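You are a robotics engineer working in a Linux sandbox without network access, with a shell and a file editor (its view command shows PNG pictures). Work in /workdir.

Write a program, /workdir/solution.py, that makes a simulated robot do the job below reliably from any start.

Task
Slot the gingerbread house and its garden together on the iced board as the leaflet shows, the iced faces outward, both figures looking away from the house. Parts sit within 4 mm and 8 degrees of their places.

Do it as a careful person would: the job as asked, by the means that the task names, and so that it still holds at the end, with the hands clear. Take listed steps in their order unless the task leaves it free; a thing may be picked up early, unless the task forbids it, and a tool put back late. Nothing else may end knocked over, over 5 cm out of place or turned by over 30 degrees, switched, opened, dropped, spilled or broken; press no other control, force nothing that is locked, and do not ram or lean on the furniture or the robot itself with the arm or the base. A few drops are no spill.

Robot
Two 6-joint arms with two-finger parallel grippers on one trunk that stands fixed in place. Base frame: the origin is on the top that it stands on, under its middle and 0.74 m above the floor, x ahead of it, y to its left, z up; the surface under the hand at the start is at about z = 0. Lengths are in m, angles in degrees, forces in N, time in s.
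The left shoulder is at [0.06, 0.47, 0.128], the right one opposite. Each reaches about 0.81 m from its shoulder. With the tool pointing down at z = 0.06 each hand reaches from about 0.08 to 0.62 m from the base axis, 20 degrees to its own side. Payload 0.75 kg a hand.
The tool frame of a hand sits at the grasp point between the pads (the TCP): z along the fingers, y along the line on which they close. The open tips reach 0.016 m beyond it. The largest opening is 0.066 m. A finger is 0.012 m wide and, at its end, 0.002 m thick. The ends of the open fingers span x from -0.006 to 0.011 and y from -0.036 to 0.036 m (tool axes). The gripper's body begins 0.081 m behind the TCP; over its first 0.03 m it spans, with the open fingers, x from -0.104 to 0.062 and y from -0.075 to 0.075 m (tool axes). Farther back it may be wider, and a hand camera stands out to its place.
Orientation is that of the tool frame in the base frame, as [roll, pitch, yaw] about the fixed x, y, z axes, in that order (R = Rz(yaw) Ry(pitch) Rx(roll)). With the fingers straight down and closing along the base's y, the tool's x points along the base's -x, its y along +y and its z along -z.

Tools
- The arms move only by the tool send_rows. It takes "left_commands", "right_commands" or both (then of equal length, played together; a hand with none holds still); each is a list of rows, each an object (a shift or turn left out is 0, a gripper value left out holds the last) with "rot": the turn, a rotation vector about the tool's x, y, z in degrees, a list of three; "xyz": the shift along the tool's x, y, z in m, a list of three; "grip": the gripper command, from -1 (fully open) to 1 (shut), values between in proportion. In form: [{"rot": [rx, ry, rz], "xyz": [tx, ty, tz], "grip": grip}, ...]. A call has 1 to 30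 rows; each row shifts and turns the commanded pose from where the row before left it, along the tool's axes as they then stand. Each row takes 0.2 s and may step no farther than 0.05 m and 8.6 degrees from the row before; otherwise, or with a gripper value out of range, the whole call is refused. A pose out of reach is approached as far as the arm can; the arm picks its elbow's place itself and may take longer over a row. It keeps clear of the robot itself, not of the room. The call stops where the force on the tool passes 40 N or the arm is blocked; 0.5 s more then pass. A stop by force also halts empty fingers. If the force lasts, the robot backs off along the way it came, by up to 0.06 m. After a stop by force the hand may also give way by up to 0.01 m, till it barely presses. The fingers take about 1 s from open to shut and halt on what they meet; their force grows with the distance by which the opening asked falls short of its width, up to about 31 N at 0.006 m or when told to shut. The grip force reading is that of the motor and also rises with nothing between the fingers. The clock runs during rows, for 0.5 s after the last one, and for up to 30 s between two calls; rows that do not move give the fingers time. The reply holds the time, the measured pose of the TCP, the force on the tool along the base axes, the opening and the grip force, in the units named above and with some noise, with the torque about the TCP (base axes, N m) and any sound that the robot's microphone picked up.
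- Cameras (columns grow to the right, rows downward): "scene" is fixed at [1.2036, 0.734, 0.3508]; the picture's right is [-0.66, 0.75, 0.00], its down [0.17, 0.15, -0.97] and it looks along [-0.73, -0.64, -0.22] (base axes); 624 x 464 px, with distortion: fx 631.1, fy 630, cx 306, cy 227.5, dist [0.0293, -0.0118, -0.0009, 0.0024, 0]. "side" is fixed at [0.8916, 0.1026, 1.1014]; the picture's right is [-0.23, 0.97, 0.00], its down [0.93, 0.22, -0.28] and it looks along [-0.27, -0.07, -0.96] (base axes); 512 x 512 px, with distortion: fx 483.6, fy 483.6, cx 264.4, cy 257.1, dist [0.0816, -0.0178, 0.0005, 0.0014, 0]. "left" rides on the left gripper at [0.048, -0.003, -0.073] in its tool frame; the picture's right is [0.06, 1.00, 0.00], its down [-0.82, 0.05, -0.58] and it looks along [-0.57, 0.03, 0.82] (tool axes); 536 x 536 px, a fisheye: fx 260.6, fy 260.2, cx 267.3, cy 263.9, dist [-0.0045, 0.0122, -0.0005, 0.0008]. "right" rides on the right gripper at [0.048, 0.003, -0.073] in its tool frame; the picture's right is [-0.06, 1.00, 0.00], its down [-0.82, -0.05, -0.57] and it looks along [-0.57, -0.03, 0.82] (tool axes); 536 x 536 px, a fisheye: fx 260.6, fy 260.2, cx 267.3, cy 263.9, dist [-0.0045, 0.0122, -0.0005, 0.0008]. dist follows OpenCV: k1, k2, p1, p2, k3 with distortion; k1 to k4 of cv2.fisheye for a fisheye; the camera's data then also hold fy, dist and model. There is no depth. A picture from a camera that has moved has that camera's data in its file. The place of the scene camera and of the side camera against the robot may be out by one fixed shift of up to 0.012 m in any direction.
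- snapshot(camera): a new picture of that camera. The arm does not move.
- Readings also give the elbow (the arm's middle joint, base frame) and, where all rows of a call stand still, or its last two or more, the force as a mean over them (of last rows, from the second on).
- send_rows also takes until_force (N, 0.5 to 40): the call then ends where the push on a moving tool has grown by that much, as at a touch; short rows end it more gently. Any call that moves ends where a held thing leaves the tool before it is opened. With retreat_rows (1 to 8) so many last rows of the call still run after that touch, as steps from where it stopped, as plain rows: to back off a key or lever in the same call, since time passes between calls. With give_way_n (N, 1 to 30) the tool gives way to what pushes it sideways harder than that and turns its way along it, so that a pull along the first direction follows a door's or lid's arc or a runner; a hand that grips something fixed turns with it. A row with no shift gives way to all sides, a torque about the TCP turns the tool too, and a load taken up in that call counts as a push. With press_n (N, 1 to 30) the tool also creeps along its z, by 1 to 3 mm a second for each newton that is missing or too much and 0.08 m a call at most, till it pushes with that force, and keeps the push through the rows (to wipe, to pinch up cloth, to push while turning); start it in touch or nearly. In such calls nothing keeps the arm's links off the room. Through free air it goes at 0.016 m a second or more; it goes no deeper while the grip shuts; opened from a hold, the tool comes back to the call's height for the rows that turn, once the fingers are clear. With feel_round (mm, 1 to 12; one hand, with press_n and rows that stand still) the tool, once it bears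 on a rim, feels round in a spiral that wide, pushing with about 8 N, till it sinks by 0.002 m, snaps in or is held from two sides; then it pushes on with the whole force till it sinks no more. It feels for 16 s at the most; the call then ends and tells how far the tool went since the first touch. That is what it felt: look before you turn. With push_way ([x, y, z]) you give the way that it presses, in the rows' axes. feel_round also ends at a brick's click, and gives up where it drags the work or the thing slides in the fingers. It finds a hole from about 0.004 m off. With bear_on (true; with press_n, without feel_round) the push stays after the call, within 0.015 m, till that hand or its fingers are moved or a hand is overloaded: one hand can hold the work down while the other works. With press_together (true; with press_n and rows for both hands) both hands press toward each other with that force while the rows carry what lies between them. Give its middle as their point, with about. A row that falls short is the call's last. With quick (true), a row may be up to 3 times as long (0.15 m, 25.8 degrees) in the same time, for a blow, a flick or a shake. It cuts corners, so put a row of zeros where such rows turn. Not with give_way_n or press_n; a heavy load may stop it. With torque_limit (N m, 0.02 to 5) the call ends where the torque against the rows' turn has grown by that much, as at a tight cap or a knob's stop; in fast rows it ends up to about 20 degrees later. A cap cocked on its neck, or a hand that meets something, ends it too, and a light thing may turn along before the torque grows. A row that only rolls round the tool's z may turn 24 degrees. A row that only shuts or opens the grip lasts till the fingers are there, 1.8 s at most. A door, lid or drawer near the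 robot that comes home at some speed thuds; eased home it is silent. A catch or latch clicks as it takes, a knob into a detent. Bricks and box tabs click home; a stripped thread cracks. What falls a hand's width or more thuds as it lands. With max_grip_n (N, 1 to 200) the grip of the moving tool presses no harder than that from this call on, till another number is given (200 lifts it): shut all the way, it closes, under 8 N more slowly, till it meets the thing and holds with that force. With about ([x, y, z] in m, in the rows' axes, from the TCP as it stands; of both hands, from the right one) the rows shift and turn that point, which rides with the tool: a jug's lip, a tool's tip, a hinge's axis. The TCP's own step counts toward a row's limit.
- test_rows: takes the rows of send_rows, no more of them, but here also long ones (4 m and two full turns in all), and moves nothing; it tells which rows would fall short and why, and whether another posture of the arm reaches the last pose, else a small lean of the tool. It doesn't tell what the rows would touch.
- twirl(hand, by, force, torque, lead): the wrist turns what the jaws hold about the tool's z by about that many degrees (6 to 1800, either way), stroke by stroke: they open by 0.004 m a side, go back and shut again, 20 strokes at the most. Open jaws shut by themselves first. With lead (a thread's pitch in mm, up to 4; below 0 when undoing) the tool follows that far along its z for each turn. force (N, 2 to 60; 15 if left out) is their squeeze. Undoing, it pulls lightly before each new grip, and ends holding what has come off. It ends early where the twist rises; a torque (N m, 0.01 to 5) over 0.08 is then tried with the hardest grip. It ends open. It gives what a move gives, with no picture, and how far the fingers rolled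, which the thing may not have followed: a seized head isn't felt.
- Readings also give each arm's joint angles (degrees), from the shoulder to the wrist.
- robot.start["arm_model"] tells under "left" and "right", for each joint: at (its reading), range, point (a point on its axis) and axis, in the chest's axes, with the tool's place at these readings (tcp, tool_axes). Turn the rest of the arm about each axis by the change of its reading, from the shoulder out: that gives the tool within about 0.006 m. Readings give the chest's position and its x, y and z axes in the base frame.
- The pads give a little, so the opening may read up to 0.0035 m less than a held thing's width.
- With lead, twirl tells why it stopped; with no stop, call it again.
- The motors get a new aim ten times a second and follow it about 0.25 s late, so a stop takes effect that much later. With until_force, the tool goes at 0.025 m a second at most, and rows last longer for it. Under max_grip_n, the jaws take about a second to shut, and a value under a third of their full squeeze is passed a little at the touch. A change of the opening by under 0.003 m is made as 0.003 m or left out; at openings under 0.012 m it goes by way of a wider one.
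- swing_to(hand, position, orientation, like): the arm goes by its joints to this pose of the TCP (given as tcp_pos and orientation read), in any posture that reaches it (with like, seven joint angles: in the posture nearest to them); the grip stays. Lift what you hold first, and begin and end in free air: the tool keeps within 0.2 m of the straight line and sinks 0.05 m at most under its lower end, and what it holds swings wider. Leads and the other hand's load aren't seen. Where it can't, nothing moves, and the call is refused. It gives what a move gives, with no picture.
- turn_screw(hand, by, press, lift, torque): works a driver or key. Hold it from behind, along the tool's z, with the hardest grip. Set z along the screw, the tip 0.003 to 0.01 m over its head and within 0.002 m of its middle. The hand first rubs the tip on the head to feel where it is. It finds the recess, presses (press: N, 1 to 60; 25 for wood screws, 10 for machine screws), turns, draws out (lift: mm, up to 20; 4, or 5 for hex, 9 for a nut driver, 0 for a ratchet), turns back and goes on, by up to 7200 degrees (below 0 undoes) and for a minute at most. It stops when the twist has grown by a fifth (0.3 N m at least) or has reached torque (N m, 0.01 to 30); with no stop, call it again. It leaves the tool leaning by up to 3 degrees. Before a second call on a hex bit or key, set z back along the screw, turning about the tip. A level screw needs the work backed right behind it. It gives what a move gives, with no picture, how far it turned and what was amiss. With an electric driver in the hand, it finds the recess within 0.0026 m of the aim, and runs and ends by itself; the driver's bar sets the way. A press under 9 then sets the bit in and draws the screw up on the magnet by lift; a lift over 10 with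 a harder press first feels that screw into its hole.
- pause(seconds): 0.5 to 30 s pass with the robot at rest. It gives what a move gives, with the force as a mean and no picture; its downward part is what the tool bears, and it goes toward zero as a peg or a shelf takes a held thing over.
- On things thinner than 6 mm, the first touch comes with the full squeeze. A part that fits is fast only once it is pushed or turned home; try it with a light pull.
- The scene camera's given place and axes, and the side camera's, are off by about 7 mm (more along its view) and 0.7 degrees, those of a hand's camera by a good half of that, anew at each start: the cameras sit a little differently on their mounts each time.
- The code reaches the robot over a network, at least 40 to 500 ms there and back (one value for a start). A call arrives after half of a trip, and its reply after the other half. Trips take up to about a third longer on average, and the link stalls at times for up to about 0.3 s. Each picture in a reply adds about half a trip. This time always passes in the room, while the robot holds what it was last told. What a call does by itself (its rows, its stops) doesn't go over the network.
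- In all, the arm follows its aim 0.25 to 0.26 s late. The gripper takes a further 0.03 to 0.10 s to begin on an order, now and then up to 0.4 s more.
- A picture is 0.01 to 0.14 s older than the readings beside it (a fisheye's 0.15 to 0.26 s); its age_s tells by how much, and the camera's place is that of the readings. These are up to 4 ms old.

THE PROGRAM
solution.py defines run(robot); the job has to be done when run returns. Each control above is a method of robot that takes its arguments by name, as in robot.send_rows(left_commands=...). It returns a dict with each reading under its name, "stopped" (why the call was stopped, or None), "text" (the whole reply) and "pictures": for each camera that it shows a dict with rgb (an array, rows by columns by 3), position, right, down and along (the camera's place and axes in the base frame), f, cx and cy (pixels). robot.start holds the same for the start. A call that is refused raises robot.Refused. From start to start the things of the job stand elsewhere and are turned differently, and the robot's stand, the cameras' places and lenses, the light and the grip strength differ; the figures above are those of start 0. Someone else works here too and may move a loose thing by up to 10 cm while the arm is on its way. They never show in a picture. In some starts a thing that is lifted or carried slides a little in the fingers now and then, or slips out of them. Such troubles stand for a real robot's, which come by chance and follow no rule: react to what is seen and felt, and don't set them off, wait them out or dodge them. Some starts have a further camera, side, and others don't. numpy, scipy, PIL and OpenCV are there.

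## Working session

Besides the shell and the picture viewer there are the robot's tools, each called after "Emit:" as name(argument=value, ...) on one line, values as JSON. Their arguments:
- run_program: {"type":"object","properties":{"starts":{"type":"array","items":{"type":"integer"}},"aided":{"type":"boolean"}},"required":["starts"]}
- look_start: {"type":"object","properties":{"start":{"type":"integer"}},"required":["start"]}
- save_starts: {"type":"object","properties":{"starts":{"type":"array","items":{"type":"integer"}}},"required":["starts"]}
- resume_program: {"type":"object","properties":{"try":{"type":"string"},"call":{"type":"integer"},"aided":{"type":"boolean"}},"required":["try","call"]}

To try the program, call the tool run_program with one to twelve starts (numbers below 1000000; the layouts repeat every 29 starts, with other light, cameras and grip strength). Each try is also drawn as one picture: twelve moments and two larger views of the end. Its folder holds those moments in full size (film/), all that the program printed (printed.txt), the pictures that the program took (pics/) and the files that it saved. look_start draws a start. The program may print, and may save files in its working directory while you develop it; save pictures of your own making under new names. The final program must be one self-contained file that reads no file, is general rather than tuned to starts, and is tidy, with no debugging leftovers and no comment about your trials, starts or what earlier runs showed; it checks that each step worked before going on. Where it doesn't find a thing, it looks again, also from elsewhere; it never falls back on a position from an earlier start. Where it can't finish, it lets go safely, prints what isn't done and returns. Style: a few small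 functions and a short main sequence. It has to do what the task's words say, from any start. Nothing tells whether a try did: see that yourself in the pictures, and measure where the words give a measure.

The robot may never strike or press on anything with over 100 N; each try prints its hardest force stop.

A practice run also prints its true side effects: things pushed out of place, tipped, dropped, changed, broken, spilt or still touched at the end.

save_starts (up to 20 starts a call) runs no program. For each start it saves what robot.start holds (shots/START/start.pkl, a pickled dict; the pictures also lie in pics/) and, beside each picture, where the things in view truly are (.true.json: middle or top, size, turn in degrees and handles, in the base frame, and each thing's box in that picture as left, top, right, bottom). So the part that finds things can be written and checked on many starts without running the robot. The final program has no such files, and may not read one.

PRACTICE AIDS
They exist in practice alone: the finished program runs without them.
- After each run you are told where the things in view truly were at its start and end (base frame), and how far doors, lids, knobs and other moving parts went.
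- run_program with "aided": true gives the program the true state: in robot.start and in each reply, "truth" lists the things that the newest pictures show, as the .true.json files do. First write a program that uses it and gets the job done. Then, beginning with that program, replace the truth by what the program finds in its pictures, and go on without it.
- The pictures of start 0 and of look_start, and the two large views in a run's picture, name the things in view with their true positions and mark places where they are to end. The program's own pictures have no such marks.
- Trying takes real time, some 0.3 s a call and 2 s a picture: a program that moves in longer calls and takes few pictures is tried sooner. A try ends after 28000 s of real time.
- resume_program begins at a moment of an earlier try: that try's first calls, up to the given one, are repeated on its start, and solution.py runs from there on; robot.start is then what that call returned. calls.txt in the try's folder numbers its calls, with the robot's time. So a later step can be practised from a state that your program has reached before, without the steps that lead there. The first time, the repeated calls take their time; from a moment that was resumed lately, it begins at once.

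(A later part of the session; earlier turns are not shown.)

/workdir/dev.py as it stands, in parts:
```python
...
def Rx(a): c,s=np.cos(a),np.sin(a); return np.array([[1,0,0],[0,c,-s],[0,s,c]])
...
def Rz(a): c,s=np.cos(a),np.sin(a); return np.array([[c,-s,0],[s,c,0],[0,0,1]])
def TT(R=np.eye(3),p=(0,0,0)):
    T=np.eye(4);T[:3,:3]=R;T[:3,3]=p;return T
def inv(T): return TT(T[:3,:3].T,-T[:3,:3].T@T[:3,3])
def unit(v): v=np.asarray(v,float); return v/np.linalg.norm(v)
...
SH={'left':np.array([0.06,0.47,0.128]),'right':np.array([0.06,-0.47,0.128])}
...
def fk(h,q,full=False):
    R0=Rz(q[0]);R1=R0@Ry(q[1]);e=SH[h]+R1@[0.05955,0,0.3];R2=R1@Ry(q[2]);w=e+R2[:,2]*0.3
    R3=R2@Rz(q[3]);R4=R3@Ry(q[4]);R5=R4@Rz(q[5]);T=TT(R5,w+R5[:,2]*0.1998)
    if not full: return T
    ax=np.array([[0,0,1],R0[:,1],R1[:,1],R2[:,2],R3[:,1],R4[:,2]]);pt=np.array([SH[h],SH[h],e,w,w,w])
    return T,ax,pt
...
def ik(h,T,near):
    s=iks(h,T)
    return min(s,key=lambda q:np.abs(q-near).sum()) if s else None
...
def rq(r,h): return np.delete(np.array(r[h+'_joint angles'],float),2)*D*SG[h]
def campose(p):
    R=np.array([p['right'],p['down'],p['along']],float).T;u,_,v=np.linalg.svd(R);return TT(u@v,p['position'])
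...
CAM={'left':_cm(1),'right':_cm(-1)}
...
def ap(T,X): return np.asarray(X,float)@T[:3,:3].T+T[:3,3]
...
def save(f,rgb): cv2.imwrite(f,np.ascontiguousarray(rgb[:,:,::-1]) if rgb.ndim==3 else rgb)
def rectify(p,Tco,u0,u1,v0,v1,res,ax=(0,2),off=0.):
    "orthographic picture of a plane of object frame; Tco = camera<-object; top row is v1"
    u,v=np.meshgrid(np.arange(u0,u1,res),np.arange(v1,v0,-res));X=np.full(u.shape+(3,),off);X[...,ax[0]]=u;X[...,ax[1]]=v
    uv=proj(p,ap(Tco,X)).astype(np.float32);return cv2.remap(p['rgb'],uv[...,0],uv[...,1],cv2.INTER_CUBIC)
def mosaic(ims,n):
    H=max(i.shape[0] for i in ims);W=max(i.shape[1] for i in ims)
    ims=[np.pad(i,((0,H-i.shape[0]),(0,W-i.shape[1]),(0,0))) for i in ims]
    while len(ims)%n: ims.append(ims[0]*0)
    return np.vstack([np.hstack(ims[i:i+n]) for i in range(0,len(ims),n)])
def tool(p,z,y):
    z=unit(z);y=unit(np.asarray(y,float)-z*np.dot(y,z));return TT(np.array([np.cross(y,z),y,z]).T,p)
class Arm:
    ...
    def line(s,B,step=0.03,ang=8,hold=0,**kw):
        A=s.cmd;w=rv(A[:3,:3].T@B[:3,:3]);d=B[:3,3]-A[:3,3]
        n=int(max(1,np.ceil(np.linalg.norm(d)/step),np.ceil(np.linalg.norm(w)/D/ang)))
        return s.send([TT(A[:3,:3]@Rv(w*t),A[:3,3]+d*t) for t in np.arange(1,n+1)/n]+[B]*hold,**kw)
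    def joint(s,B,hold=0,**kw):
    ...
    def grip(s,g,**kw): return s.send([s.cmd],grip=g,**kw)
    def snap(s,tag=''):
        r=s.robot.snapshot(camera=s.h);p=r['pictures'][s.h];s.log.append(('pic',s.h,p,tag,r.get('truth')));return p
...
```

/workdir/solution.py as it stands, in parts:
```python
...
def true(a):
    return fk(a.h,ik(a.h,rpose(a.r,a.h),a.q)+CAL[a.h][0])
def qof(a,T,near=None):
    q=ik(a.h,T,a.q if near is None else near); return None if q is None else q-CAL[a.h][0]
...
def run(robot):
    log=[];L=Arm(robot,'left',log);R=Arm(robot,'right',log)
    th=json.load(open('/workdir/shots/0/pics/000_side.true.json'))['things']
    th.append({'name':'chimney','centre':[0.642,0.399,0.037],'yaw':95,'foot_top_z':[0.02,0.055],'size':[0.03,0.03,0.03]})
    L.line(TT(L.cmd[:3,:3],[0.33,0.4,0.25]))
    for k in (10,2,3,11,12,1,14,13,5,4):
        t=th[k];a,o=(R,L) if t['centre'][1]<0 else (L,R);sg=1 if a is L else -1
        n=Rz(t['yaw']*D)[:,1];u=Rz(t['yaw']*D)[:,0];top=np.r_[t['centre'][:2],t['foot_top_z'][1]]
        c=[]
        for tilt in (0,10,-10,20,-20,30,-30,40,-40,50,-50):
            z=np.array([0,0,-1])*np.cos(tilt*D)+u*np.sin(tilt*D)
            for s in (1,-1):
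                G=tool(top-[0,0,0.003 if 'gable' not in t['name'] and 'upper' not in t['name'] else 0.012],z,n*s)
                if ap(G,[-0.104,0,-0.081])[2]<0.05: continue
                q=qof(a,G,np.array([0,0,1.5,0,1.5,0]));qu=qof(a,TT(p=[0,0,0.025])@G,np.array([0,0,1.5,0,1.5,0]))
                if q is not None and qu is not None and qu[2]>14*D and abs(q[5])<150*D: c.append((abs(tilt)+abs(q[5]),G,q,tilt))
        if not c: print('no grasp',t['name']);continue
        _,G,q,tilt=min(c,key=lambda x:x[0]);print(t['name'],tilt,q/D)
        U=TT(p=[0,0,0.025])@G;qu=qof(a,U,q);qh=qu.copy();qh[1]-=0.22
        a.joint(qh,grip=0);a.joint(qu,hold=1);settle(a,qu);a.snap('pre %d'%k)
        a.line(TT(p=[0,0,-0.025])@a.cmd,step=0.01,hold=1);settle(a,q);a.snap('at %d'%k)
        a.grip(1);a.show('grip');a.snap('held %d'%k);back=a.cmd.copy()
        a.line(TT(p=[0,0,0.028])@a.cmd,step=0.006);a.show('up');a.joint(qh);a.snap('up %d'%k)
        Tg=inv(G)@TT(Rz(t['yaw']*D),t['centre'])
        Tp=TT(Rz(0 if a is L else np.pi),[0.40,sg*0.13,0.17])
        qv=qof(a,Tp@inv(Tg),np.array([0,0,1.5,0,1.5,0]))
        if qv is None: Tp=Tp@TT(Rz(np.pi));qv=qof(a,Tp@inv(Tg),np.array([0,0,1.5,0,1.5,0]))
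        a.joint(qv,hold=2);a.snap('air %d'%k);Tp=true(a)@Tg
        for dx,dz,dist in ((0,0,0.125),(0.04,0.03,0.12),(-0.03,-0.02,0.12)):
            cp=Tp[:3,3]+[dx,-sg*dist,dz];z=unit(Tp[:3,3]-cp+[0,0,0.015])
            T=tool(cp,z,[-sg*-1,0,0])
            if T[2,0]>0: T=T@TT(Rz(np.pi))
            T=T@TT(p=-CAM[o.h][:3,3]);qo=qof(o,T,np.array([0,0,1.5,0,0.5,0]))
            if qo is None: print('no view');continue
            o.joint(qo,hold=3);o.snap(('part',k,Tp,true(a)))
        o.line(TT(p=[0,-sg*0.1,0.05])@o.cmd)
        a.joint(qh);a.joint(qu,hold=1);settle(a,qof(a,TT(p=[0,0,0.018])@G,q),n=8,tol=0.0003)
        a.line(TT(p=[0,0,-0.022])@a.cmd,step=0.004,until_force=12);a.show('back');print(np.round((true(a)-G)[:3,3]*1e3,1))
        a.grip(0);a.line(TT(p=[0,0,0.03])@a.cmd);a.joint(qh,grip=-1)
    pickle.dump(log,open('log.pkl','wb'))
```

Emit:
run_program(starts=[0], aided=true)

```text
start 0: the program ran to its end; ended at 577 s after 422 calls; force stops 1, the hardest at 47 N; side effects: none; picture: runs/006_start0/film.png
truly, at the start (base frame, m): iced house board middle [0.527, -0.053, 0.009], turned -92.0 degrees; chocolate door middle [0.609, -0.312, 0.035], turned 76.0 degrees; door gable middle [0.422, -0.379, 0.058], turned 76.0 degrees; window gable middle [0.369, -0.366, 0.058], turned 76.0 degrees; gingerbread man middle [0.654, 0.259, 0.04], turned 95.0 degrees; sugar snowman middle [0.648, 0.329, 0.038], turned 95.0 degrees; gingerbread wall middle [0.476, -0.393, 0.043], turned 76.0 degrees; lower tree half middle [0.503, -0.281, 0.042], turned 76.0 degrees; upper tree half middle [0.45, -0.268, 0.047], turned 76.0 degrees; gingerbread fence middle [0.583, 0.273, 0.031], turned 95.0 degrees; gingerbread wall middle [0.529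, -0.406, 0.043], turned 76.0 degrees; lower tree half middle [0.557, -0.294, 0.042], turned 76.0 degrees; upper tree half middle [0.396, -0.255, 0.047], turned 76.0 degrees; gingerbread fence middle [0.574, 0.372, 0.031], turned 95.0 degrees; gingerbread roof middle [0.507, 0.281, 0.05], turned 95.0 degrees; red lollipop middle [0.345, 0.314, 0.007], turned 6.0 degrees
truly, at the end (base frame, m): iced house board middle [0.527, -0.053, 0.009], turned -92.0 degrees; chocolate door middle [0.607, -0.313, 0.035], turned 77.0 degrees; door gable middle [0.426, -0.383, 0.063], turned 76.0 degrees; window gable middle [0.367, -0.368, 0.063], turned 77.0 degrees; gingerbread man middle [0.63, 0.293, 0.04], turned 86.0 degrees; sugar snowman middle [0.635, 0.363, 0.038], turned 86.0 degrees; gingerbread wall middle [0.475, -0.393, 0.043], turned 76.0 degrees; lower tree half middle [0.502, -0.282, 0.042], turned 76.0 degrees; upper tree half middle [0.448, -0.269, 0.047], turned 76.0 degrees; gingerbread fence middle [0.563, 0.318, 0.031], turned 86.0 degrees; gingerbread wall middle [0.528, -0.407, 0.043], turned 76.0 degrees; lower tree half middle [0.555, -0.295, 0.042], turned 76.0 degrees; upper tree half middle [0.393, -0.262, 0.052], turned 77.0 degrees; gingerbread fence middle [0.569, 0.417, 0.031], turned 86.0 degrees; gingerbread roof middle [0.485, 0.339, 0.05], turned 86.0 degrees; red lollipop middle [0.345, 0.314, 0.007], turned 6.0 degrees
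 in row 9 (left hand): the force on the tool passed its limit at 47 N (the readings are from after the stop); the commanded pose is now the measured one
   settle 4 [-0.5 -5.2 -0.3]
   settle 4 [ 0.3 -1.   2.4]
grip t 360.1 pos [0.5054 0.2807 0.0884] err mm [-4.3 -6.6  4.5] [-1.2 -0.1 -0. ] F [-9.8, 1.8, -0.4] w 0.0 22.2 None
up t 361.8 pos [0.5071 0.2853 0.1057] err mm [-2.6 -2.  -6.2] [-0.2  0.8  0.2] F [-6.5, 1.8, -4.9] w 0.0 21.4 None
   settle 7 [ 0.4 -0.3  1.3]
back t 401.3 pos [0.5098 0.2794 0.0926] err mm [ 1.5 -0.2  9.1] [-0.6 -0.8  0.3] F [2.8, 0.1, 4.7] w 0.0 21.7 None
[ 3.1 -1.4  3. ]
gingerbread fence 0 [-10.4007  38.6589  65.9828  -1.0725  75.7155  72.1604]
   settle 4 [-0.5 -0.   0.5]
   settle 4 [0.5 0.8 1.2]
grip t 420.1 pos [0.5732 0.373  0.0483] err mm [-1.6 -2.9  2.4] [-0.7 -0.3  0.1] F [-3.4, 0.3, 0.5] w 0.0 24.1 None
up t 421.8 pos [0.5713 0.3732 0.0622] err mm [ -3.5  -2.7 -11.7] [-0.5  1.1  0.1] F [-6.4, 1.2, -4.3] w 0.0 23.8 None
   settle 7 [-0.9  0.1 -3.5]
back t 456.9 pos [0.5756 0.3715 0.0493] err mm [ 0.4 -2.6  7.4] [-1.  -0.4  0.5] F [3.1, -0.7, 5.0] w 0.0 23.6 None
[ 1.9 -0.5 -0.2]
sugar snowman -20 [ -6.7475  58.7402  27.9568 -20.6114  89.3575  75.4947]
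   settle 4 [ 1.6 -1.1 18.2]
   settle 4 [-0.2 -0.  -2.9]
grip t 476.7 pos [0.6484 0.3285 0.0703] err mm [-1.9 -0.9 -8. ] [-0.7  0.8  0.6] F [21.1, -2.1, 1.8] w 0.0 24.3 None
up t 478.4 pos [0.6487 0.3286 0.1085] err mm [-1.6 -0.8  2.2] [-0.9 -0.4  0.5] F [-13.6, 2.0, -1.6] w 0.0 24.8 None
   settle 7 [-0.1  1.2 -3.3]
STOPPED stopped in row 5 (left hand): the force on the tool changed by as much as was asked; the commanded pose now lies on the row's line, as far along as the tool got
back t 514.3 pos [0.6471 0.3305 0.0583] err mm [0. 0. 0.] [0. 0. 0.] F [24.0, -3.1, 0.3] w 0.0 24.4 stopped in row 5 (left hand): the force on the tool changed by as much as was asked; the commanded pose now lies on the row's line, as far along as the tool got
[-0.3  0.8 -5.2]
gingerbread man -40 [ -7.7171  59.721   31.5167 -40.4752  81.0669  78.778 ]
   settle 4 [1.3 0.  9.3]
   settle 4 [ 0.5  0.9 -1.9]
grip t 533.5 pos [0.6559 0.2589 0.0867] err mm [ 0.3 -0.8 10.5] [-0.1 -2.1  0.1] F [-20.1, 2.1, -2.5] w 0.0 23.5 None
up t 535.3 pos [0.6539 0.2592 0.1119] err mm [-1.7 -0.5  7.7] [-0.1 -1.9  0.1] F [-16.6, 2.6, -4.2] w 0.0 25.3 None
   settle 7 [-0.7 -0.2 -0.9]
back t 573.4 pos [0.6538 0.2609 0.0631] err mm [-1.4  1.  -1.9] [ 0.1 -0.8 -0.1] F [25.4, -3.6, 0.1] w 0.0 23.9 None
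[-0.3  0.7 -7.5]
```

```bash
cd /workdir; grep -v settle runs/006_start0/printed.txt | cut -c1-150 | head -34
```

```text
gingerbread wall 0 [  6.2208  26.4575  82.287    4.3317  70.686  -67.8471]
grip t 20.5 pos [ 0.5293 -0.4059  0.0741] err mm [-1.1  0.4  1.2] [ 1.1 -0.1  0.1] F [-14.7, -1.6, -0.2] w 0.0046 31.8 None
up t 22.2 pos [ 0.5278 -0.4062  0.0883] err mm [ -2.6   0.1 -12.6] [0.9 1.6 0.2] F [-4.4, 0.3, -6.0] w 0.0046 31.1 None
STOPPED stopped in row 6 (right hand): the force on the tool changed by as much as was asked; the commanded pose now lies on the row's line, as far al
back t 62.3 pos [ 0.5307 -0.4053  0.0838] err mm [0. 0. 0.] [0. 0. 0.] F [1.9, 0.6, 0.5] w 0.0046 31.3 stopped in row 6 (right hand): the force on the
[ 1.8 -0.7  9.5]
door gable 0 [ 12.5609   7.2531 106.9869   4.3317  65.1905 -61.507 ]
grip t 81.0 pos [ 0.4199 -0.3763  0.0922] err mm [-1.2 -1.  -1.2] [-0.4  1.   0.2] F [5.9, -0.5, -0.5] w 0.005 31.5 None
up t 82.7 pos [ 0.4179 -0.3757  0.1122] err mm [-3.2 -0.4 -9.2] [-0.7  2.2  0.2] F [1.7, -0.1, -9.1] w 0.005 30.9 None
STOPPED stopped in row 6 (right hand): the force on the tool changed by as much as was asked; the commanded pose now lies on the row's line, as far al
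back t 119.0 pos [ 0.4226 -0.3742  0.1042] err mm [0. 0. 0.] [0. 0. 0.] F [-5.8, -0.7, -3.1] w 0.005 31.1 stopped in row 6 (right hand): the force on 
[1.8 1.4 8.6]
window gable 0 [ 17.0519  -0.8879 117.4849   4.3317  62.8334 -57.016 ]
grip t 132.9 pos [ 0.3662 -0.3623  0.0933] err mm [-2.1 -0.6 -3.2] [-0.4  1.3  0. ] F [1.4, 1.5, 0.1] w 0.0046 31.3 None
up t 134.6 pos [ 0.3663 -0.3622  0.1149] err mm [-2.  -0.5 -9.6] [-0.6  2.1  0.2] F [2.1, 1.0, -7.8] w 0.0046 31.2 None
STOPPED stopped in row 6 (right hand): the force on the tool changed by as much as was asked; the commanded pose now lies on the row's line, as far al
back t 170.2 pos [ 0.3668 -0.3607  0.1056] err mm [0. 0. 0.] [0. 0. 0.] F [-4.6, -1.2, -3.3] w 0.0046 31.1 stopped in row 6 (right hand): the force on
[-0.3  0.9 10.4]
lower tree half 0 [ 17.9505  37.7689  63.1235   4.3317  78.5381 -56.1174]
grip t 189.3 pos [ 0.5571 -0.2935  0.0716] err mm [-1.3  1.4 -0.7] [-0.2  0.7  0.2] F [-6.4, -2.3, 0.1] w 0.0053 30.8 None
up t 191.1 pos [ 0.5575 -0.2944  0.0892] err mm [ -0.9   0.5 -11.1] [-0.6  1.3  0.4] F [-10.0, -3.4, -4.9] w 0.0053 31.5 None
STOPPED stopped in row 6 (right hand): the force on the tool changed by as much as was asked; the commanded pose now lies on the row's line, as far al
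back t 227.3 pos [ 0.5577 -0.293   0.0826] err mm [0. 0. 0.] [0. 0. 0.] F [-12.9, -3.1, -2.9] w 0.0053 31.1 stopped in row 6 (right hand): the force o
[0.5 0.3 9.9]
upper tree half 0 [ 31.0646  13.2806 102.849    4.3317  63.3009 -43.0033]
grip t 246.5 pos [ 0.3938 -0.2531  0.0728] err mm [-0.1 -0.4  3.8] [ 0.2 -0.3  0.4] F [4.1, 1.6, 5.9] w 0.0048 30.7 None
up t 248.3 pos [ 0.3907 -0.2549  0.0865] err mm [ -3.2  -2.2 -10.5] [-0.8  1.4  0.6] F [1.3, 0.4, -8.6] w 0.0048 31.1 None
STOPPED stopped in row 5 (right hand): the force on the tool changed by as much as was asked; the commanded pose now lies on the row's line, as far al
back t 279.2 pos [ 0.3948 -0.2526  0.0852] err mm [0. 0. 0.] [0. 0. 0.] F [-4.2, -2.2, -1.8] w 0.0048 31.2 stopped in row 5 (right hand): the force on
[ 0.6  0.1 10.4]
chocolate door 0 [ 14.5058  50.8823  41.5575   4.3317  86.9907 -59.5621]
grip t 298.9 pos [ 0.6099 -0.3119  0.0589] err mm [ -4.   -1.2 -22.5] [-0.5  2.9 -0.1] F [22.3, 6.0, -0.4] w 0.0046 31.0 None
up t 300.6 pos [ 0.6115 -0.3115  0.0916] err mm [ -2.4  -0.8 -17.8] [-0.4  2.3  0.1] F [-8.6, -2.0, -5.9] w 0.0046 30.9 None
back t 337.3 pos [ 0.6082 -0.3118  0.0579] err mm [-3.5 -1.9 -6.2] [-0.2  1.4 -0.1] F [21.6, 5.8, 10.1] w 0.0046 30.8 None
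```

View /workdir/runs/006_start0/film.png

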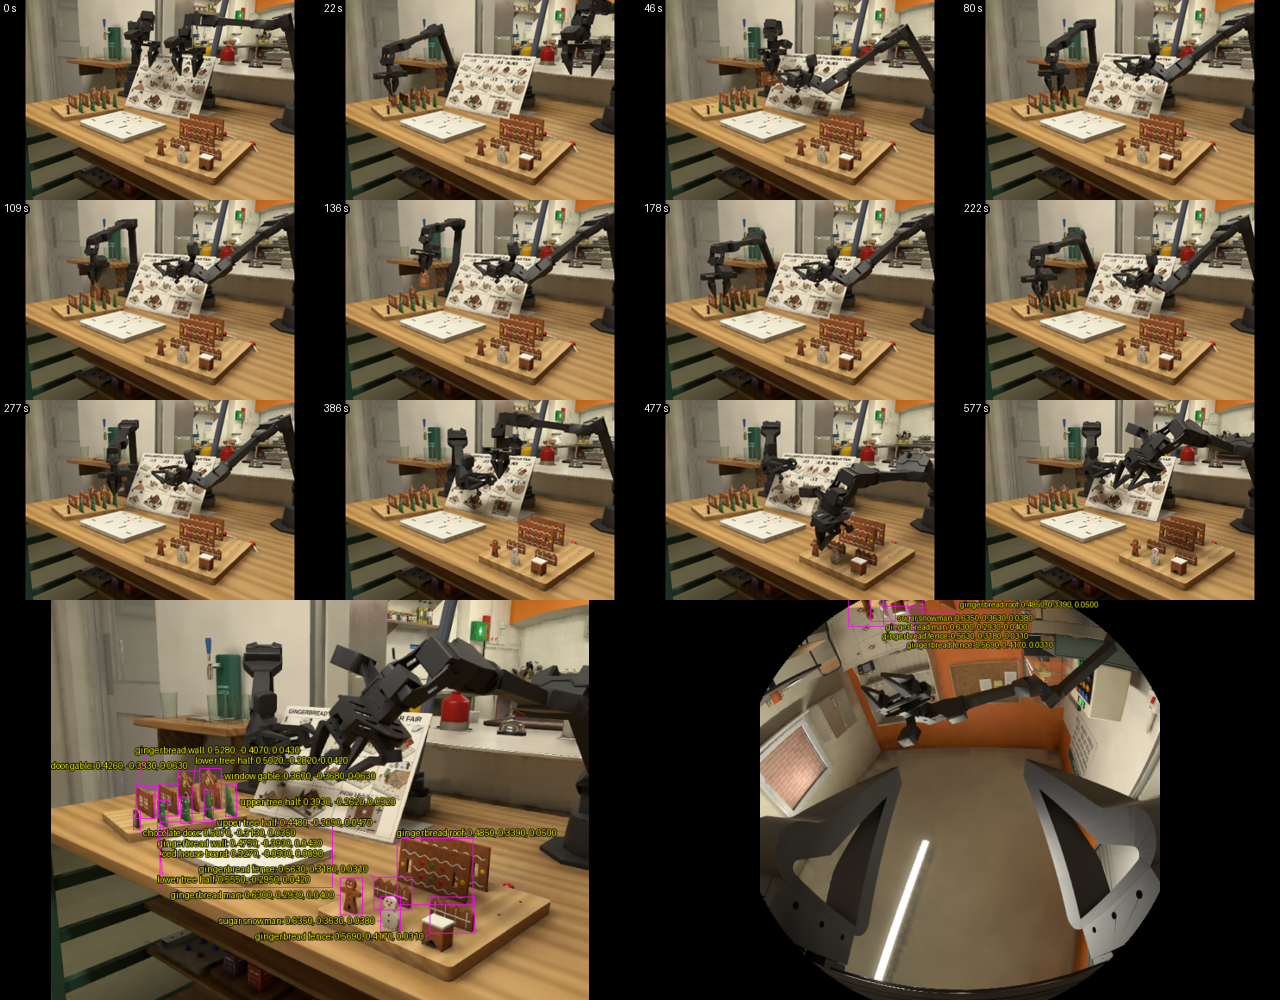

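```bash
cd /workdir; python3 - <<'E'
from ef import *
log=pickle.load(open('runs/006_start0/log.pkl','rb'))
CAL={h:pickle.load(open(f'w/cal0_{h}.pkl','rb')) for h in SH}
last={};ims=[];raw=[];V={}
for e in log:
    if e[0]=='move': last[e[1]]=e;continue
    if isinstance(e[3],tuple):
        h=e[1];off,M,M2=CAL[h];C=fk(h,ik(h,campose(e[2])@inv(M),rq(last[h][3],h))+off)@M2
        k=e[3][1];T=inv(C)@e[3][2];sg=np.sign(inv(T)[1,3]);V.setdefault(k,[]).append((e[2],T,sg))
    elif e[3] in('pre 10','at 10','held 10','air 10','air 2','air 11','air 12','air 1'): raw.append(e[2]['rgb'])
for k,v in V.items():
    print(k,len(v),v[0][2])
    if k in (10,2,3,11,12,1):
        p,T,sg=v[0];ims.append(rectify(p,T,-.065,.065,-.06,.06,0.0002,off=0.003*sg))
pickle.dump(V,open('w/V.pkl','wb'))
save('w/m.png',mosaic(ims,3));save('w/m2.png',mosaic(raw,4))
E
```

```text
10 3 -1.0
2 3 -1.0
3 3 -1.0
11 3 -1.0
12 3 -1.0
1 3 -1.0
14 3 -1.0
13 3 -1.0
5 3 -1.0
4 3 1.0
```

View /workdir/w/m.png

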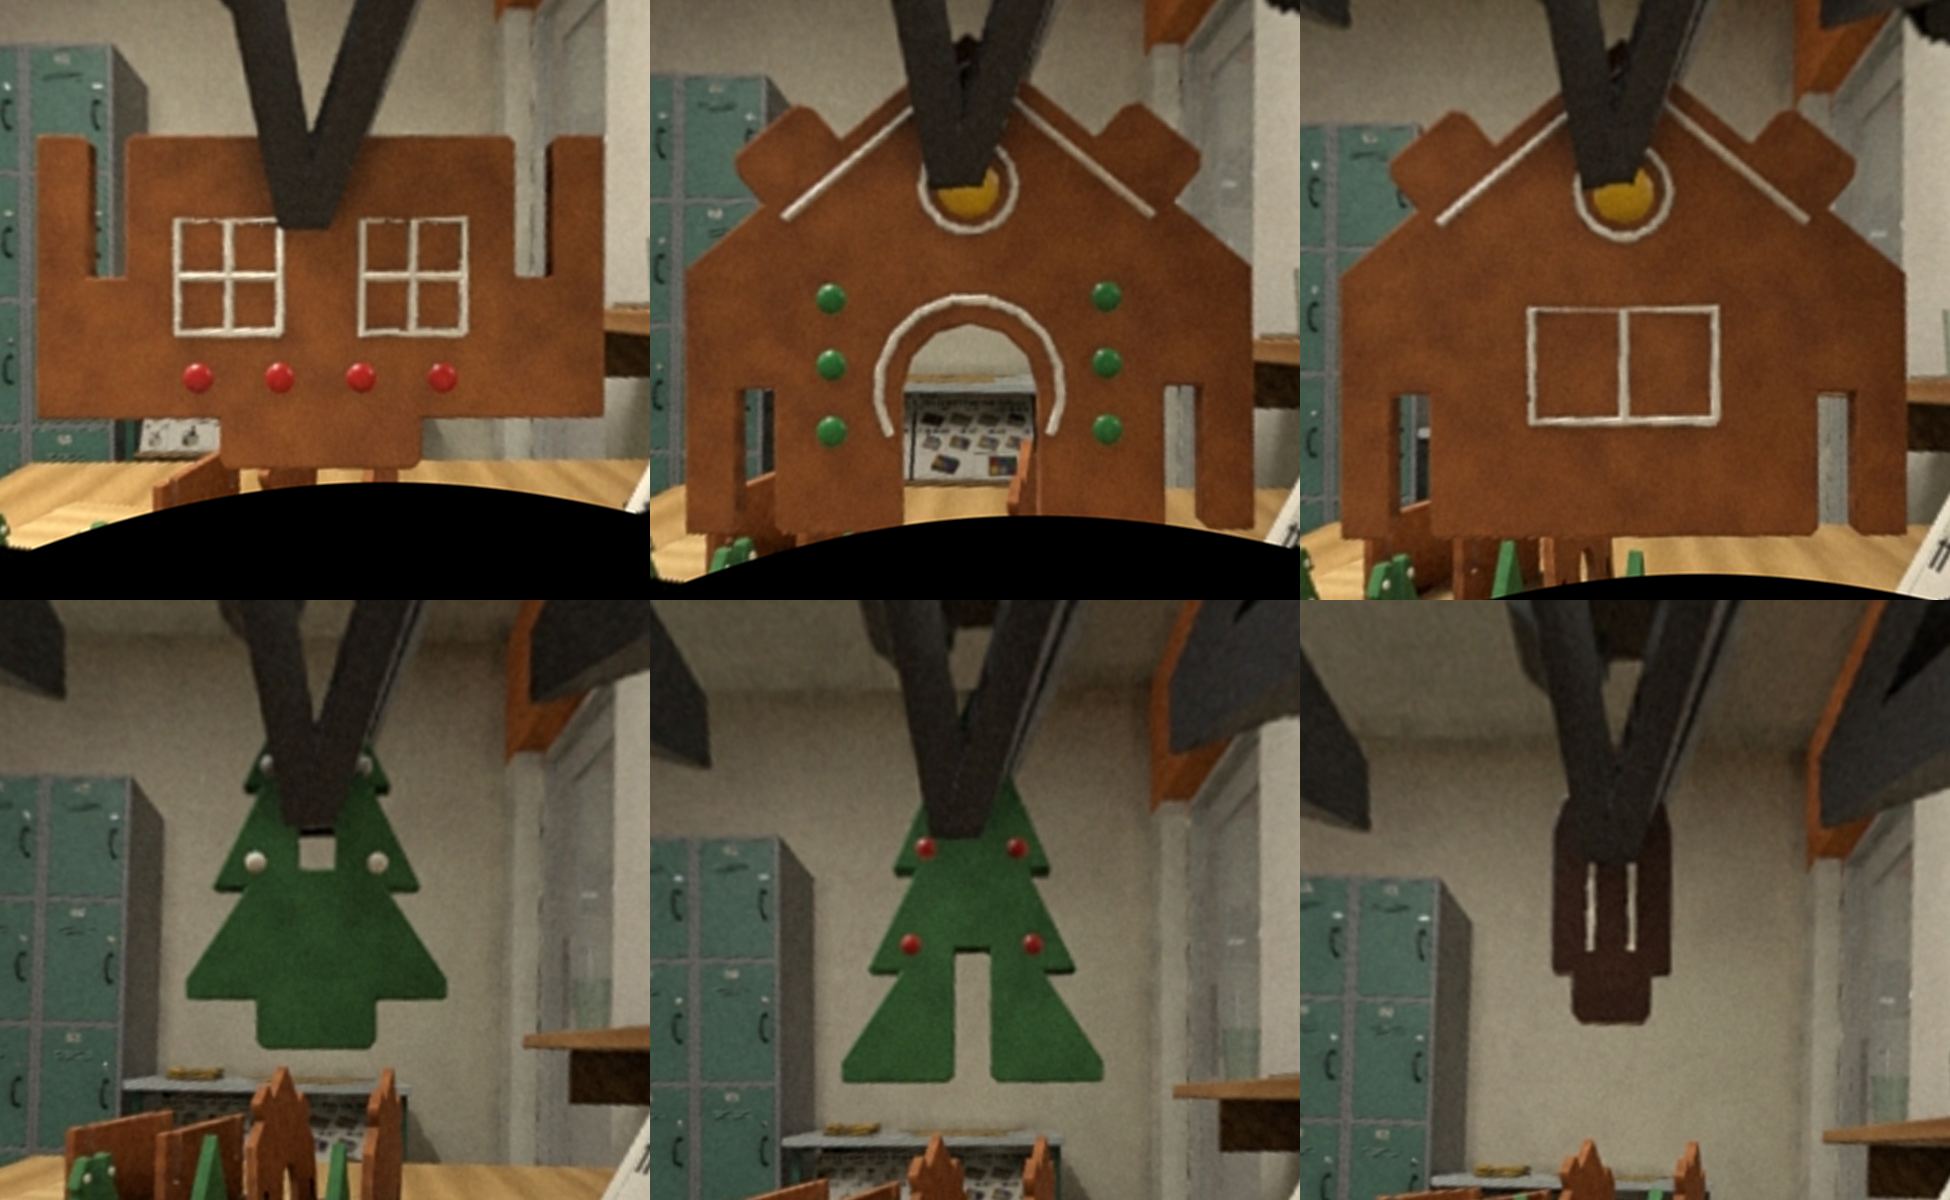

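View /workdir/w/m2.png

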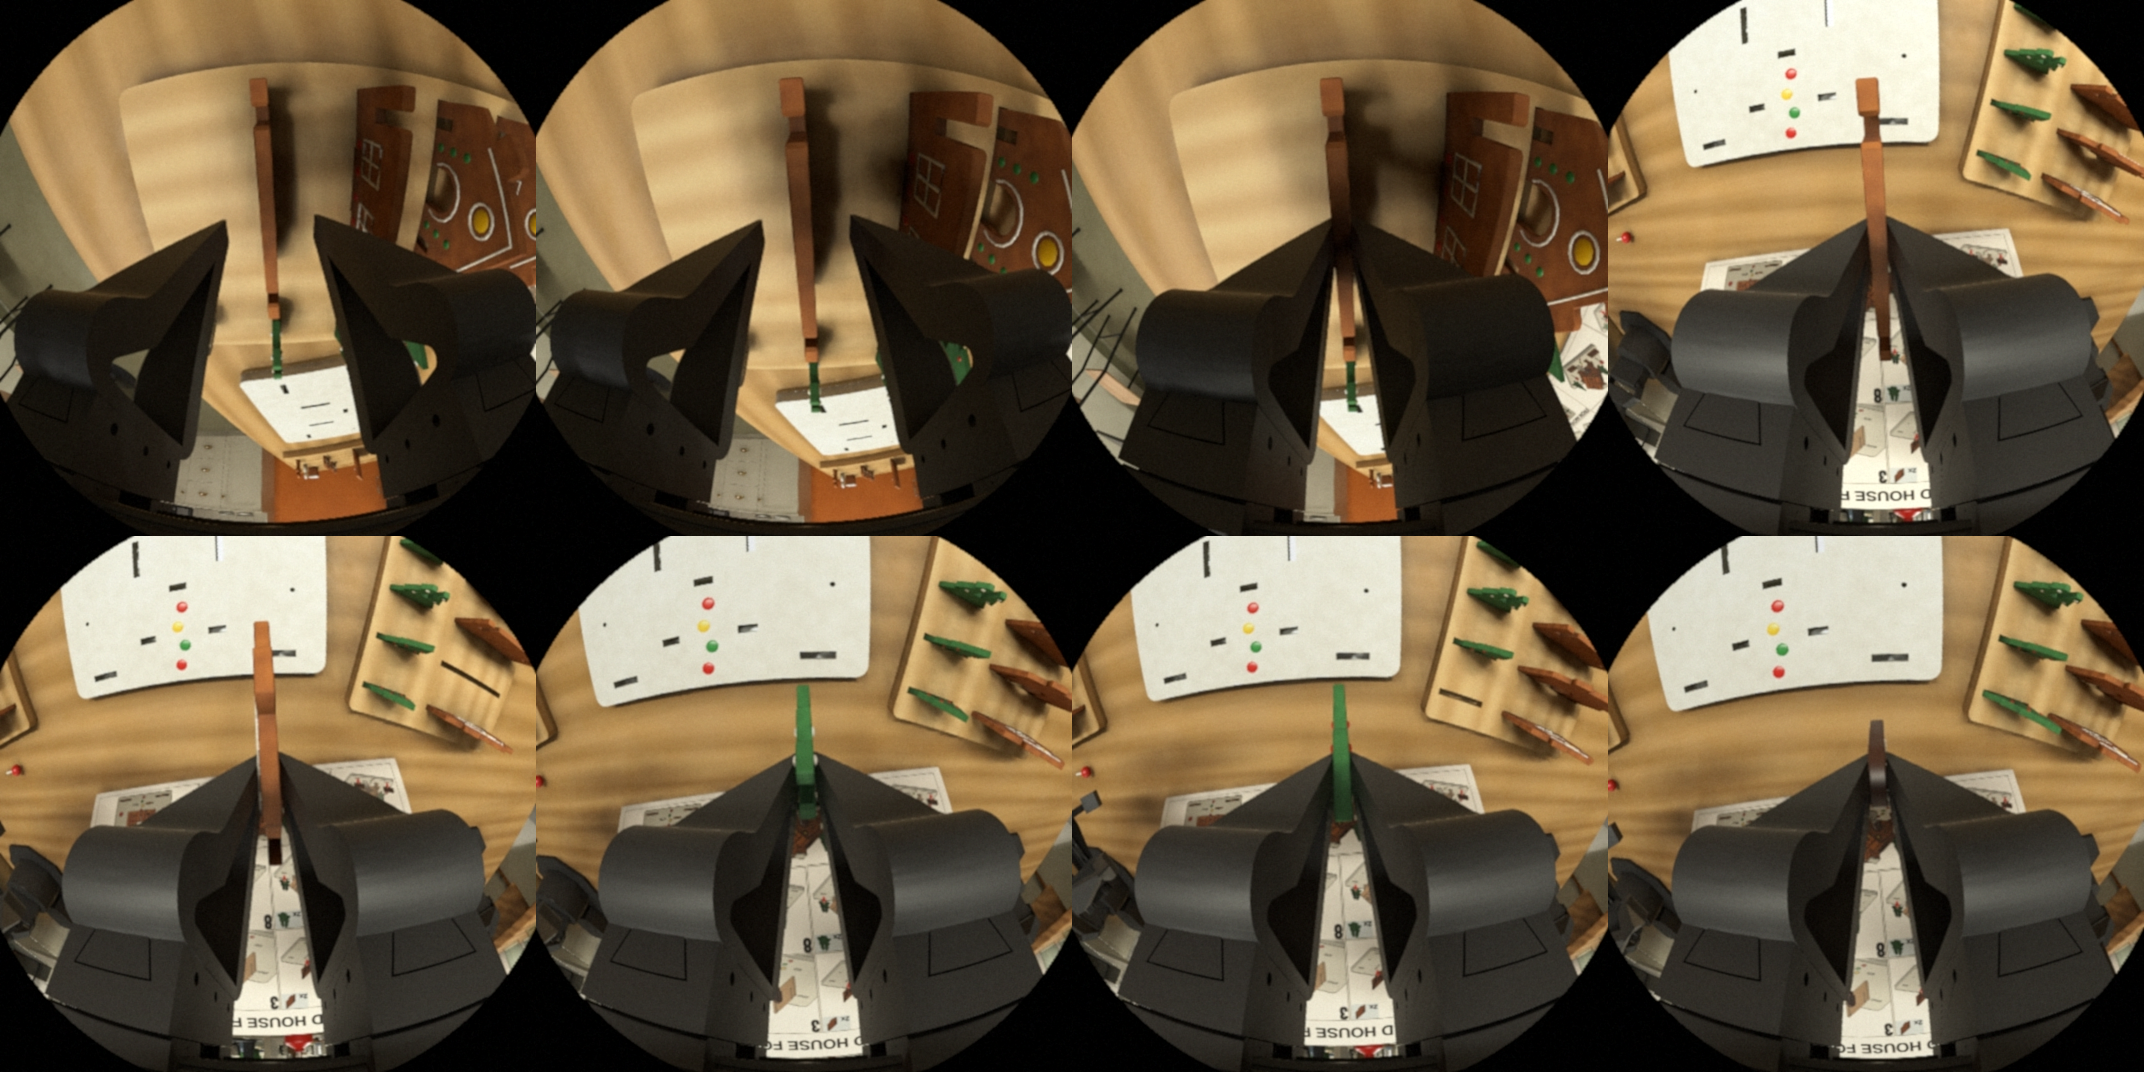

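```bash
cd /workdir; python3 - <<'E'
from ef import *
log=pickle.load(open('runs/006_start0/log.pkl','rb'))
for e in log:
    if e[0]=='move' and 335<e[3]['time_s']<356:
        r=e[3];h=e[1];t=[x for x in r['truth'] if 'roof' in x['name']] if isinstance(r.get('truth'),list) else r.get('truth')
        print(h,r['time_s'],r[h+'_tcp_pos'],r[h+'_joint angles'],r[h+'_contact_force'],(r['stopped'] or '')[:30],[(x['centre'],x['yaw']) for x in t] if isinstance(t,list) else str(t)[:100])
E
```

```text
right 335.5 [0.609, -0.3115, 0.072] [14.5, 51.2, 0.0, 38.6, 4.5, 90.1, -59.6] [22.9, 5.6, 1.6]  [([0.507, 0.281, 0.05], 95.0)]
right 337.3 [0.6082, -0.3118, 0.0579] [14.5, 49.9, 0.0, 43.7, 4.4, 85.5, -60.0] [21.6, 5.8, 10.1]  [([0.507, 0.281, 0.05], 95.0)]
right 338.5 [0.6081, -0.3123, 0.0551] [14.5, 49.8, 0.0, 44.3, 4.3, 85.0, -60.0] [14.9, 4.0, 3.1]  [([0.507, 0.281, 0.05], 95.0)]
right 339.2 [0.608, -0.3125, 0.0825] [14.5, 49.8, 0.0, 39.3, 4.3, 90.3, -59.7] [-13.5, -3.7, -5.5]  [([0.507, 0.281, 0.05], 95.0)]
right 340.4 [0.6073, -0.3138, 0.1867] [14.4, 41.1, 0.0, 35.9, 4.3, 93.0, -59.5] [19.4, 3.9, 2.6]  [([0.507, 0.281, 0.05], 95.0)]
left 343.1 [0.5747, 0.1354, 0.1402] [33.0, 23.7, 0.0, 95.8, 0.2, -2.2, -28.0] [-0.4, 0.5, -8.0]  [([0.507, 0.281, 0.05], 95.0)]
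left 344.6 [0.6454, 0.0803, 0.1056] [31.5, 44.5, 0.0, 60.5, 20.5, 22.4, -47.8] [-17.8, 8.8, 0.3]  [([0.507, 0.281, 0.05], 95.0)]
left 347.1 [0.5726, 0.1267, 0.0226] [32.1, 44.0, 0.0, 65.1, 7.1, 46.7, -48.9] [-0.1, -0.3, -0.4] stopped in row 9 (left hand):  [([0.507, 0.281, 0.05], 95.0)]
left 349.1 [0.5128, 0.2567, 0.0994] [23.7, 27.9, 0.0, 75.0, 3.9, 72.9, -58.6] [14.6, -10.4, 0.5]  [([0.491, 0.331, 0.078], 88.0)]
left 350.1 [0.505, 0.2817, 0.1091] [22.2, 27.2, 0.0, 74.1, 1.8, 78.9, -60.2] [4.7, -4.7, -4.1]  [([0.485, 0.352, 0.081], 83.0)]
left 351.1 [0.5071, 0.286, 0.1149] [22.2, 27.2, 0.0, 73.1, 0.5, 80.3, -60.2] [-3.7, 1.5, -6.0]  [([0.487, 0.35, 0.08], 84.0)]
left 352.1 [0.5068, 0.2826, 0.1161] [22.5, 27.1, 0.0, 72.8, 0.6, 80.3, -60.2] [-4.4, 2.5, -5.0]  [([0.488, 0.344, 0.077], 86.0)]
left 353.6 [0.5076, 0.273, 0.1039] [23.1, 27.1, 0.0, 75.3, 1.6, 75.9, -60.1] [12.5, -9.6, 9.3]  [([0.487, 0.336, 0.07], 87.0)]
left 354.6 [0.5063, 0.2793, 0.0984] [22.6, 27.3, 0.0, 76.1, 1.2, 75.8, -60.0] [3.9, -6.8, 9.0]  [([0.486, 0.344, 0.068], 86.0)]
left 355.6 [0.5063, 0.2818, 0.0877] [22.5, 28.5, 0.0, 76.2, 0.9, 75.8, -60.2] [-3.3, -2.3, 2.9]  [([0.486, 0.348, 0.064], 85.0)]
```

```bash
cd /workdir; python3 - <<'E'
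s=open('solution.py').read()
s=s.replace("for k in (10,2,3,11,12,1,14,13,5,4):","R.line(TT(R.cmd[:3,:3],[0.33,-0.3,0.3]))\n    for k in (14,13,5,4,16):")
s=s.replace("for dx,dz,dist in ((0,0,0.125),(0.04,0.03,0.12),(-0.03,-0.02,0.12)):","for dx,dz,dist in ((0,0,0.125),(0.04,0.03,0.12),(-0.03,-0.02,0.12))+(((0.07,0.05,0.11),(-0.02,0.1,0.1),(0.06,-0.04,0.12)) if k==16 else ()):")
s=s.replace("z=unit(Tp[:3,3]-cp+[0,0,0.015])","z=unit(Tp[:3,3]-cp+[0,0,-0.005])")
s=s.replace("a.joint(qh,grip=0);","a.joint(qh,grip=0 if k!=16 else -1);").replace("a.grip(0);","a.grip(0 if k!=16 else -1);")
s=s.replace("    pickle.dump(log","""    o=R;a=L
    a.joint(qof(a,tool([0.40,0.08,0.17],[0,0,-1],[0,1,0]),np.array([0,0,1.5,0,1.5,0])),grip=0)
    for rot in (0,90,180):
        q=a.q.copy();q[5]=(-45+rot)*D if rot<180 else 135*D;a.joint(q,hold=2);G=true(a)
        cp=ap(G,[0,0,-0.06])+[0,-0.2,0];T=tool(cp,[0,1,-0.25],[1,0,0])
        if T[2,0]>0: T=T@TT(Rz(np.pi))
        o.joint(qof(o,T@TT(p=-CAM[o.h][:3,3]),np.array([0,0,1.5,0,0.5,0])),hold=3);o.snap(('grip',rot,G));log.append(('scene',robot.snapshot(camera='scene')['pictures']['scene'],G))
    o.line(TT(p=[0,-0.15,0.08])@o.cmd)
    a.line(TT(p=[0,0.1,0.08])@a.cmd,grip=-1)
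    for p in ([0.345,0.334,0.16],[0.345,0.36,0.06],[0.345,0.34,0.04]):
        a.joint(qof(a,tool(p,[0,0,-1],[1,0,0]),np.array([0,0,1.5,0,1.5,0])),hold=3);a.snap('lolli')
    pickle.dump(log""")
open('solution.py','w').write(s)
E
```

```text
(no output)
```

Emit:
run_program(starts=[0], aided=true)

```text
start 0: the program ran to its end; ended at 324 s after 238 calls; force stops 1, the hardest at 40 N; side effects: none; picture: runs/007_start0/film.png
truly, at the start (base frame, m): iced house board middle [0.527, -0.053, 0.009], turned -92.0 degrees; chocolate door middle [0.609, -0.312, 0.035], turned 76.0 degrees; door gable middle [0.422, -0.379, 0.058], turned 76.0 degrees; window gable middle [0.369, -0.366, 0.058], turned 76.0 degrees; gingerbread man middle [0.654, 0.259, 0.04], turned 95.0 degrees; sugar snowman middle [0.648, 0.329, 0.038], turned 95.0 degrees; gingerbread wall middle [0.476, -0.393, 0.043], turned 76.0 degrees; lower tree half middle [0.503, -0.281, 0.042], turned 76.0 degrees; upper tree half middle [0.45, -0.268, 0.047], turned 76.0 degrees; gingerbread fence middle [0.583, 0.273, 0.031], turned 95.0 degrees; gingerbread wall middle [0.529, -0.406, 0.043], turned 76.0 degrees; lower tree half middle [0.557, -0.294, 0.042], turned 76.0 degrees; upper tree half middle [0.396, -0.255, 0.047], turned 76.0 degrees; gingerbread fence middle [0.574, 0.372, 0.031], turned 95.0 degrees; gingerbread roof middle [0.507, 0.281, 0.05], turned 95.0 degrees; red lollipop middle [0.345, 0.314, 0.007], turned 6.0 degrees
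truly, at the end (base frame, m): iced house board middle [0.527, -0.053, 0.009], turned -92.0 degrees; chocolate door middle [0.609, -0.312, 0.035], turned 76.0 degrees; door gable middle [0.422, -0.379, 0.058], turned 76.0 degrees; window gable middle [0.369, -0.366, 0.058], turned 76.0 degrees; gingerbread man middle [0.641, 0.258, 0.045], turned 95.0 degrees; sugar snowman middle [0.647, 0.329, 0.038], turned 96.0 degrees; gingerbread wall middle [0.476, -0.393, 0.043], turned 76.0 degrees; lower tree half middle [0.503, -0.281, 0.042], turned 76.0 degrees; upper tree half middle [0.45, -0.268, 0.047], turned 76.0 degrees; gingerbread fence middle [0.581, 0.273, 0.031], turned 95.0 degrees; gingerbread wall middle [0.529, -0.406, 0.043], turned 76.0 degrees; lower tree half middle [0.557, -0.294, 0.042], turned 76.0 degrees; upper tree half middle [0.396, -0.255, 0.047], turned 76.0 degrees; gingerbread fence middle [0.572, 0.372, 0.031], turned 95.0 degrees; gingerbread roof middle [0.474, 0.278, 0.043], turned 95.0 degrees; red lollipop middle [0.345, 0.314, 0.007], turned 6.0 degrees
ommanded pose now lies on the row's line, as far along as the tool got
[ 1.1 -0.5  5.8]
sugar snowman -20 [ -6.7475  58.7402  27.9568 -20.6114  89.3575  75.4947]
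   settle 1 [ 0.  -0.5  0.1]
   settle 4 [-0.1 -0.9 -1.9]
grip t 132.9 pos [0.6488 0.33   0.0754] err mm [-6.   6.5 -7.7] [1.6 1.9 0.9] F [4.1, -0.7, 0.5] w 0.005 31.1 None
up t 134.6 pos [0.6487 0.3293 0.1085] err mm [-6.1  5.8 -2.6] [1.4 0.9 0.6] F [-8.0, 1.8, 1.2] w 0.005 30.6 None
   settle 7 [-0.2  0.1 -3.7]
STOPPED stopped in row 4 (left hand): the force on the tool changed by as much as was asked; the commanded pose now lies on the row's line, as far along as the tool got
back t 169.6 pos [0.6466 0.3297 0.083 ] err mm [0. 0. 0.] [0. 0. 0.] F [-24.1, 2.9, -2.5] w 0.0048 31.6 stopped in row 4 (left hand): the force on the tool changed by as much as was asked; the commanded pose now lies on the row's line, as far along as the tool got
[-0.7 -0.  19.5]
gingerbread man -40 [ -7.7171  59.721   31.5167 -40.4752  81.0669  78.778 ]
   settle 4 [0.  0.6 4. ]
   settle 4 [-0.9 -0.2 -3. ]
grip t 188.4 pos [0.6533 0.2608 0.0713] err mm [ -3.1  -0.4 -33.1] [0.3 2.3 0.1] F [29.3, -3.4, -0.8] w 0.005 31.1 None
up t 190.4 pos [0.655  0.2605 0.1143] err mm [ -1.4  -0.7 -18.1] [0.  0.9 0.2] F [6.7, -1.0, 2.0] w 0.0048 31.3 None
   settle 7 [-1.5 -0.2 -2. ]
back t 227.8 pos [0.654  0.2589 0.0815] err mm [-1.6 -1.3 -9.7] [-0.   0.4  0.3] F [13.3, -0.9, 6.6] w 0.0048 31.0 None
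[-0.  -1.3 10.9]
chimney 0 [-6.5614 58.6352 27.7705 -1.0725 93.9515 75.9997]
   settle 4 [ 1.4 -0.9 13.4]
   settle 4 [-1.3 -0.2 -6.9]
grip t 248.4 pos [0.6409 0.3993 0.0537] err mm [ -4.8  -0.2 -24.8] [-0.1  1.6  0.3] F [18.7, -0.9, 1.3] w 0.0221 31.0 None
up t 250.2 pos [0.6423 0.3994 0.0962] err mm [ -3.4  -0.1 -10.3] [-0.2  0.1  0.3] F [-7.0, 2.1, 1.0] w 0.0221 30.5 None
no view
STOPPED stopped in row 7 (right hand): the force on the tool passed its limit at 40 N (the readings are from after the stop) (hand on the other arm); the commanded pose is now the measured one
   settle 7 [0.1 0.3 0.7]
STOPPED stopped in row 3 (left hand): the force on the tool changed by as much as was asked; the commanded pose now lies on the row's line, as far along as the tool got
back t 289.8 pos [0.641  0.4009 0.0702] err mm [0. 0. 0.] [0. 0. 0.] F [-6.7, 0.6, -5.5] w 0.0221 31.0 stopped in row 3 (left hand): the force on the tool changed by as much as was asked; the commanded pose now lies on the row's line, as far along as the tool got
[ 0.   1.5 17.9]
```

```bash
cd /workdir; python3 - <<'E'
from ef import *
log=pickle.load(open('runs/007_start0/log.pkl','rb'))
CAL={h:pickle.load(open(f'w/cal0_{h}.pkl','rb')) for h in SH}
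last={};ims=[];raw=[];V=pickle.load(open('w/V.pkl','rb'));g=[]
for k in (14,13,5,4,16): V[k]=[]
for e in log:
    if e[0]=='move': last[e[1]]=e;continue
    if e[0]=='scene': continue
    h=e[1];off,M,M2=CAL[h];C=fk(h,ik(h,campose(e[2])@inv(M),rq(last[h][3],h))+off)@M2
    if isinstance(e[3],tuple) and e[3][0]=='part':
        k=e[3][1];T=inv(C)@e[3][2];sg=np.sign(inv(T)[1,3]);V[k].append((e[2],T,sg))
    elif isinstance(e[3],tuple):
        T=inv(C)@e[3][2]@TT(Rx(np.pi));c=inv(T)[:3,3];print(e[3][1],c)
        g.append(rectify(e[2],T,-.125,.125,-.03,.22,0.0005,ax=(0,2) if abs(c[1])>abs(c[0]) else (1,2)))
        for i in range(0,500,50): cv2.line(g[-1],(i,0),(i,8),(255,255,0));cv2.line(g[-1],(0,440-i),(8,440-i),(255,255,0))
    elif e[3] in ('lolli','pre 16','held 16'): raw.append(e[2]['rgb']);V.setdefault('raw',[]).append((e[2],C,e[3]))
for k in (14,13,5,4):
    p,T,sg=V[k][0];ims.append(rectify(p,T,-.07,.07,-.05,.05,0.0002,off=0.003*sg) if k==14 else rectify(p,T,-.04,.04,-.05,.05,0.0002,off=0.003*sg))
pickle.dump(V,open('w/V.pkl','wb'))
save('w/m.png',np.hstack(ims))
ch=[rectify(p,T,-.03,.03,-.03,.03,0.00015,off=0.0115*sg) for p,T,sg in V[16]]
save('w/m2.png',mosaic(g+raw[2:3]+ch[:3]+raw[-1:],4))
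E
```

```text
0 [-0.0247  0.1956  0.0555]
90 [-0.1948 -0.0154  0.0709]
180 [ 0.1228 -0.2564  0.0574]
```

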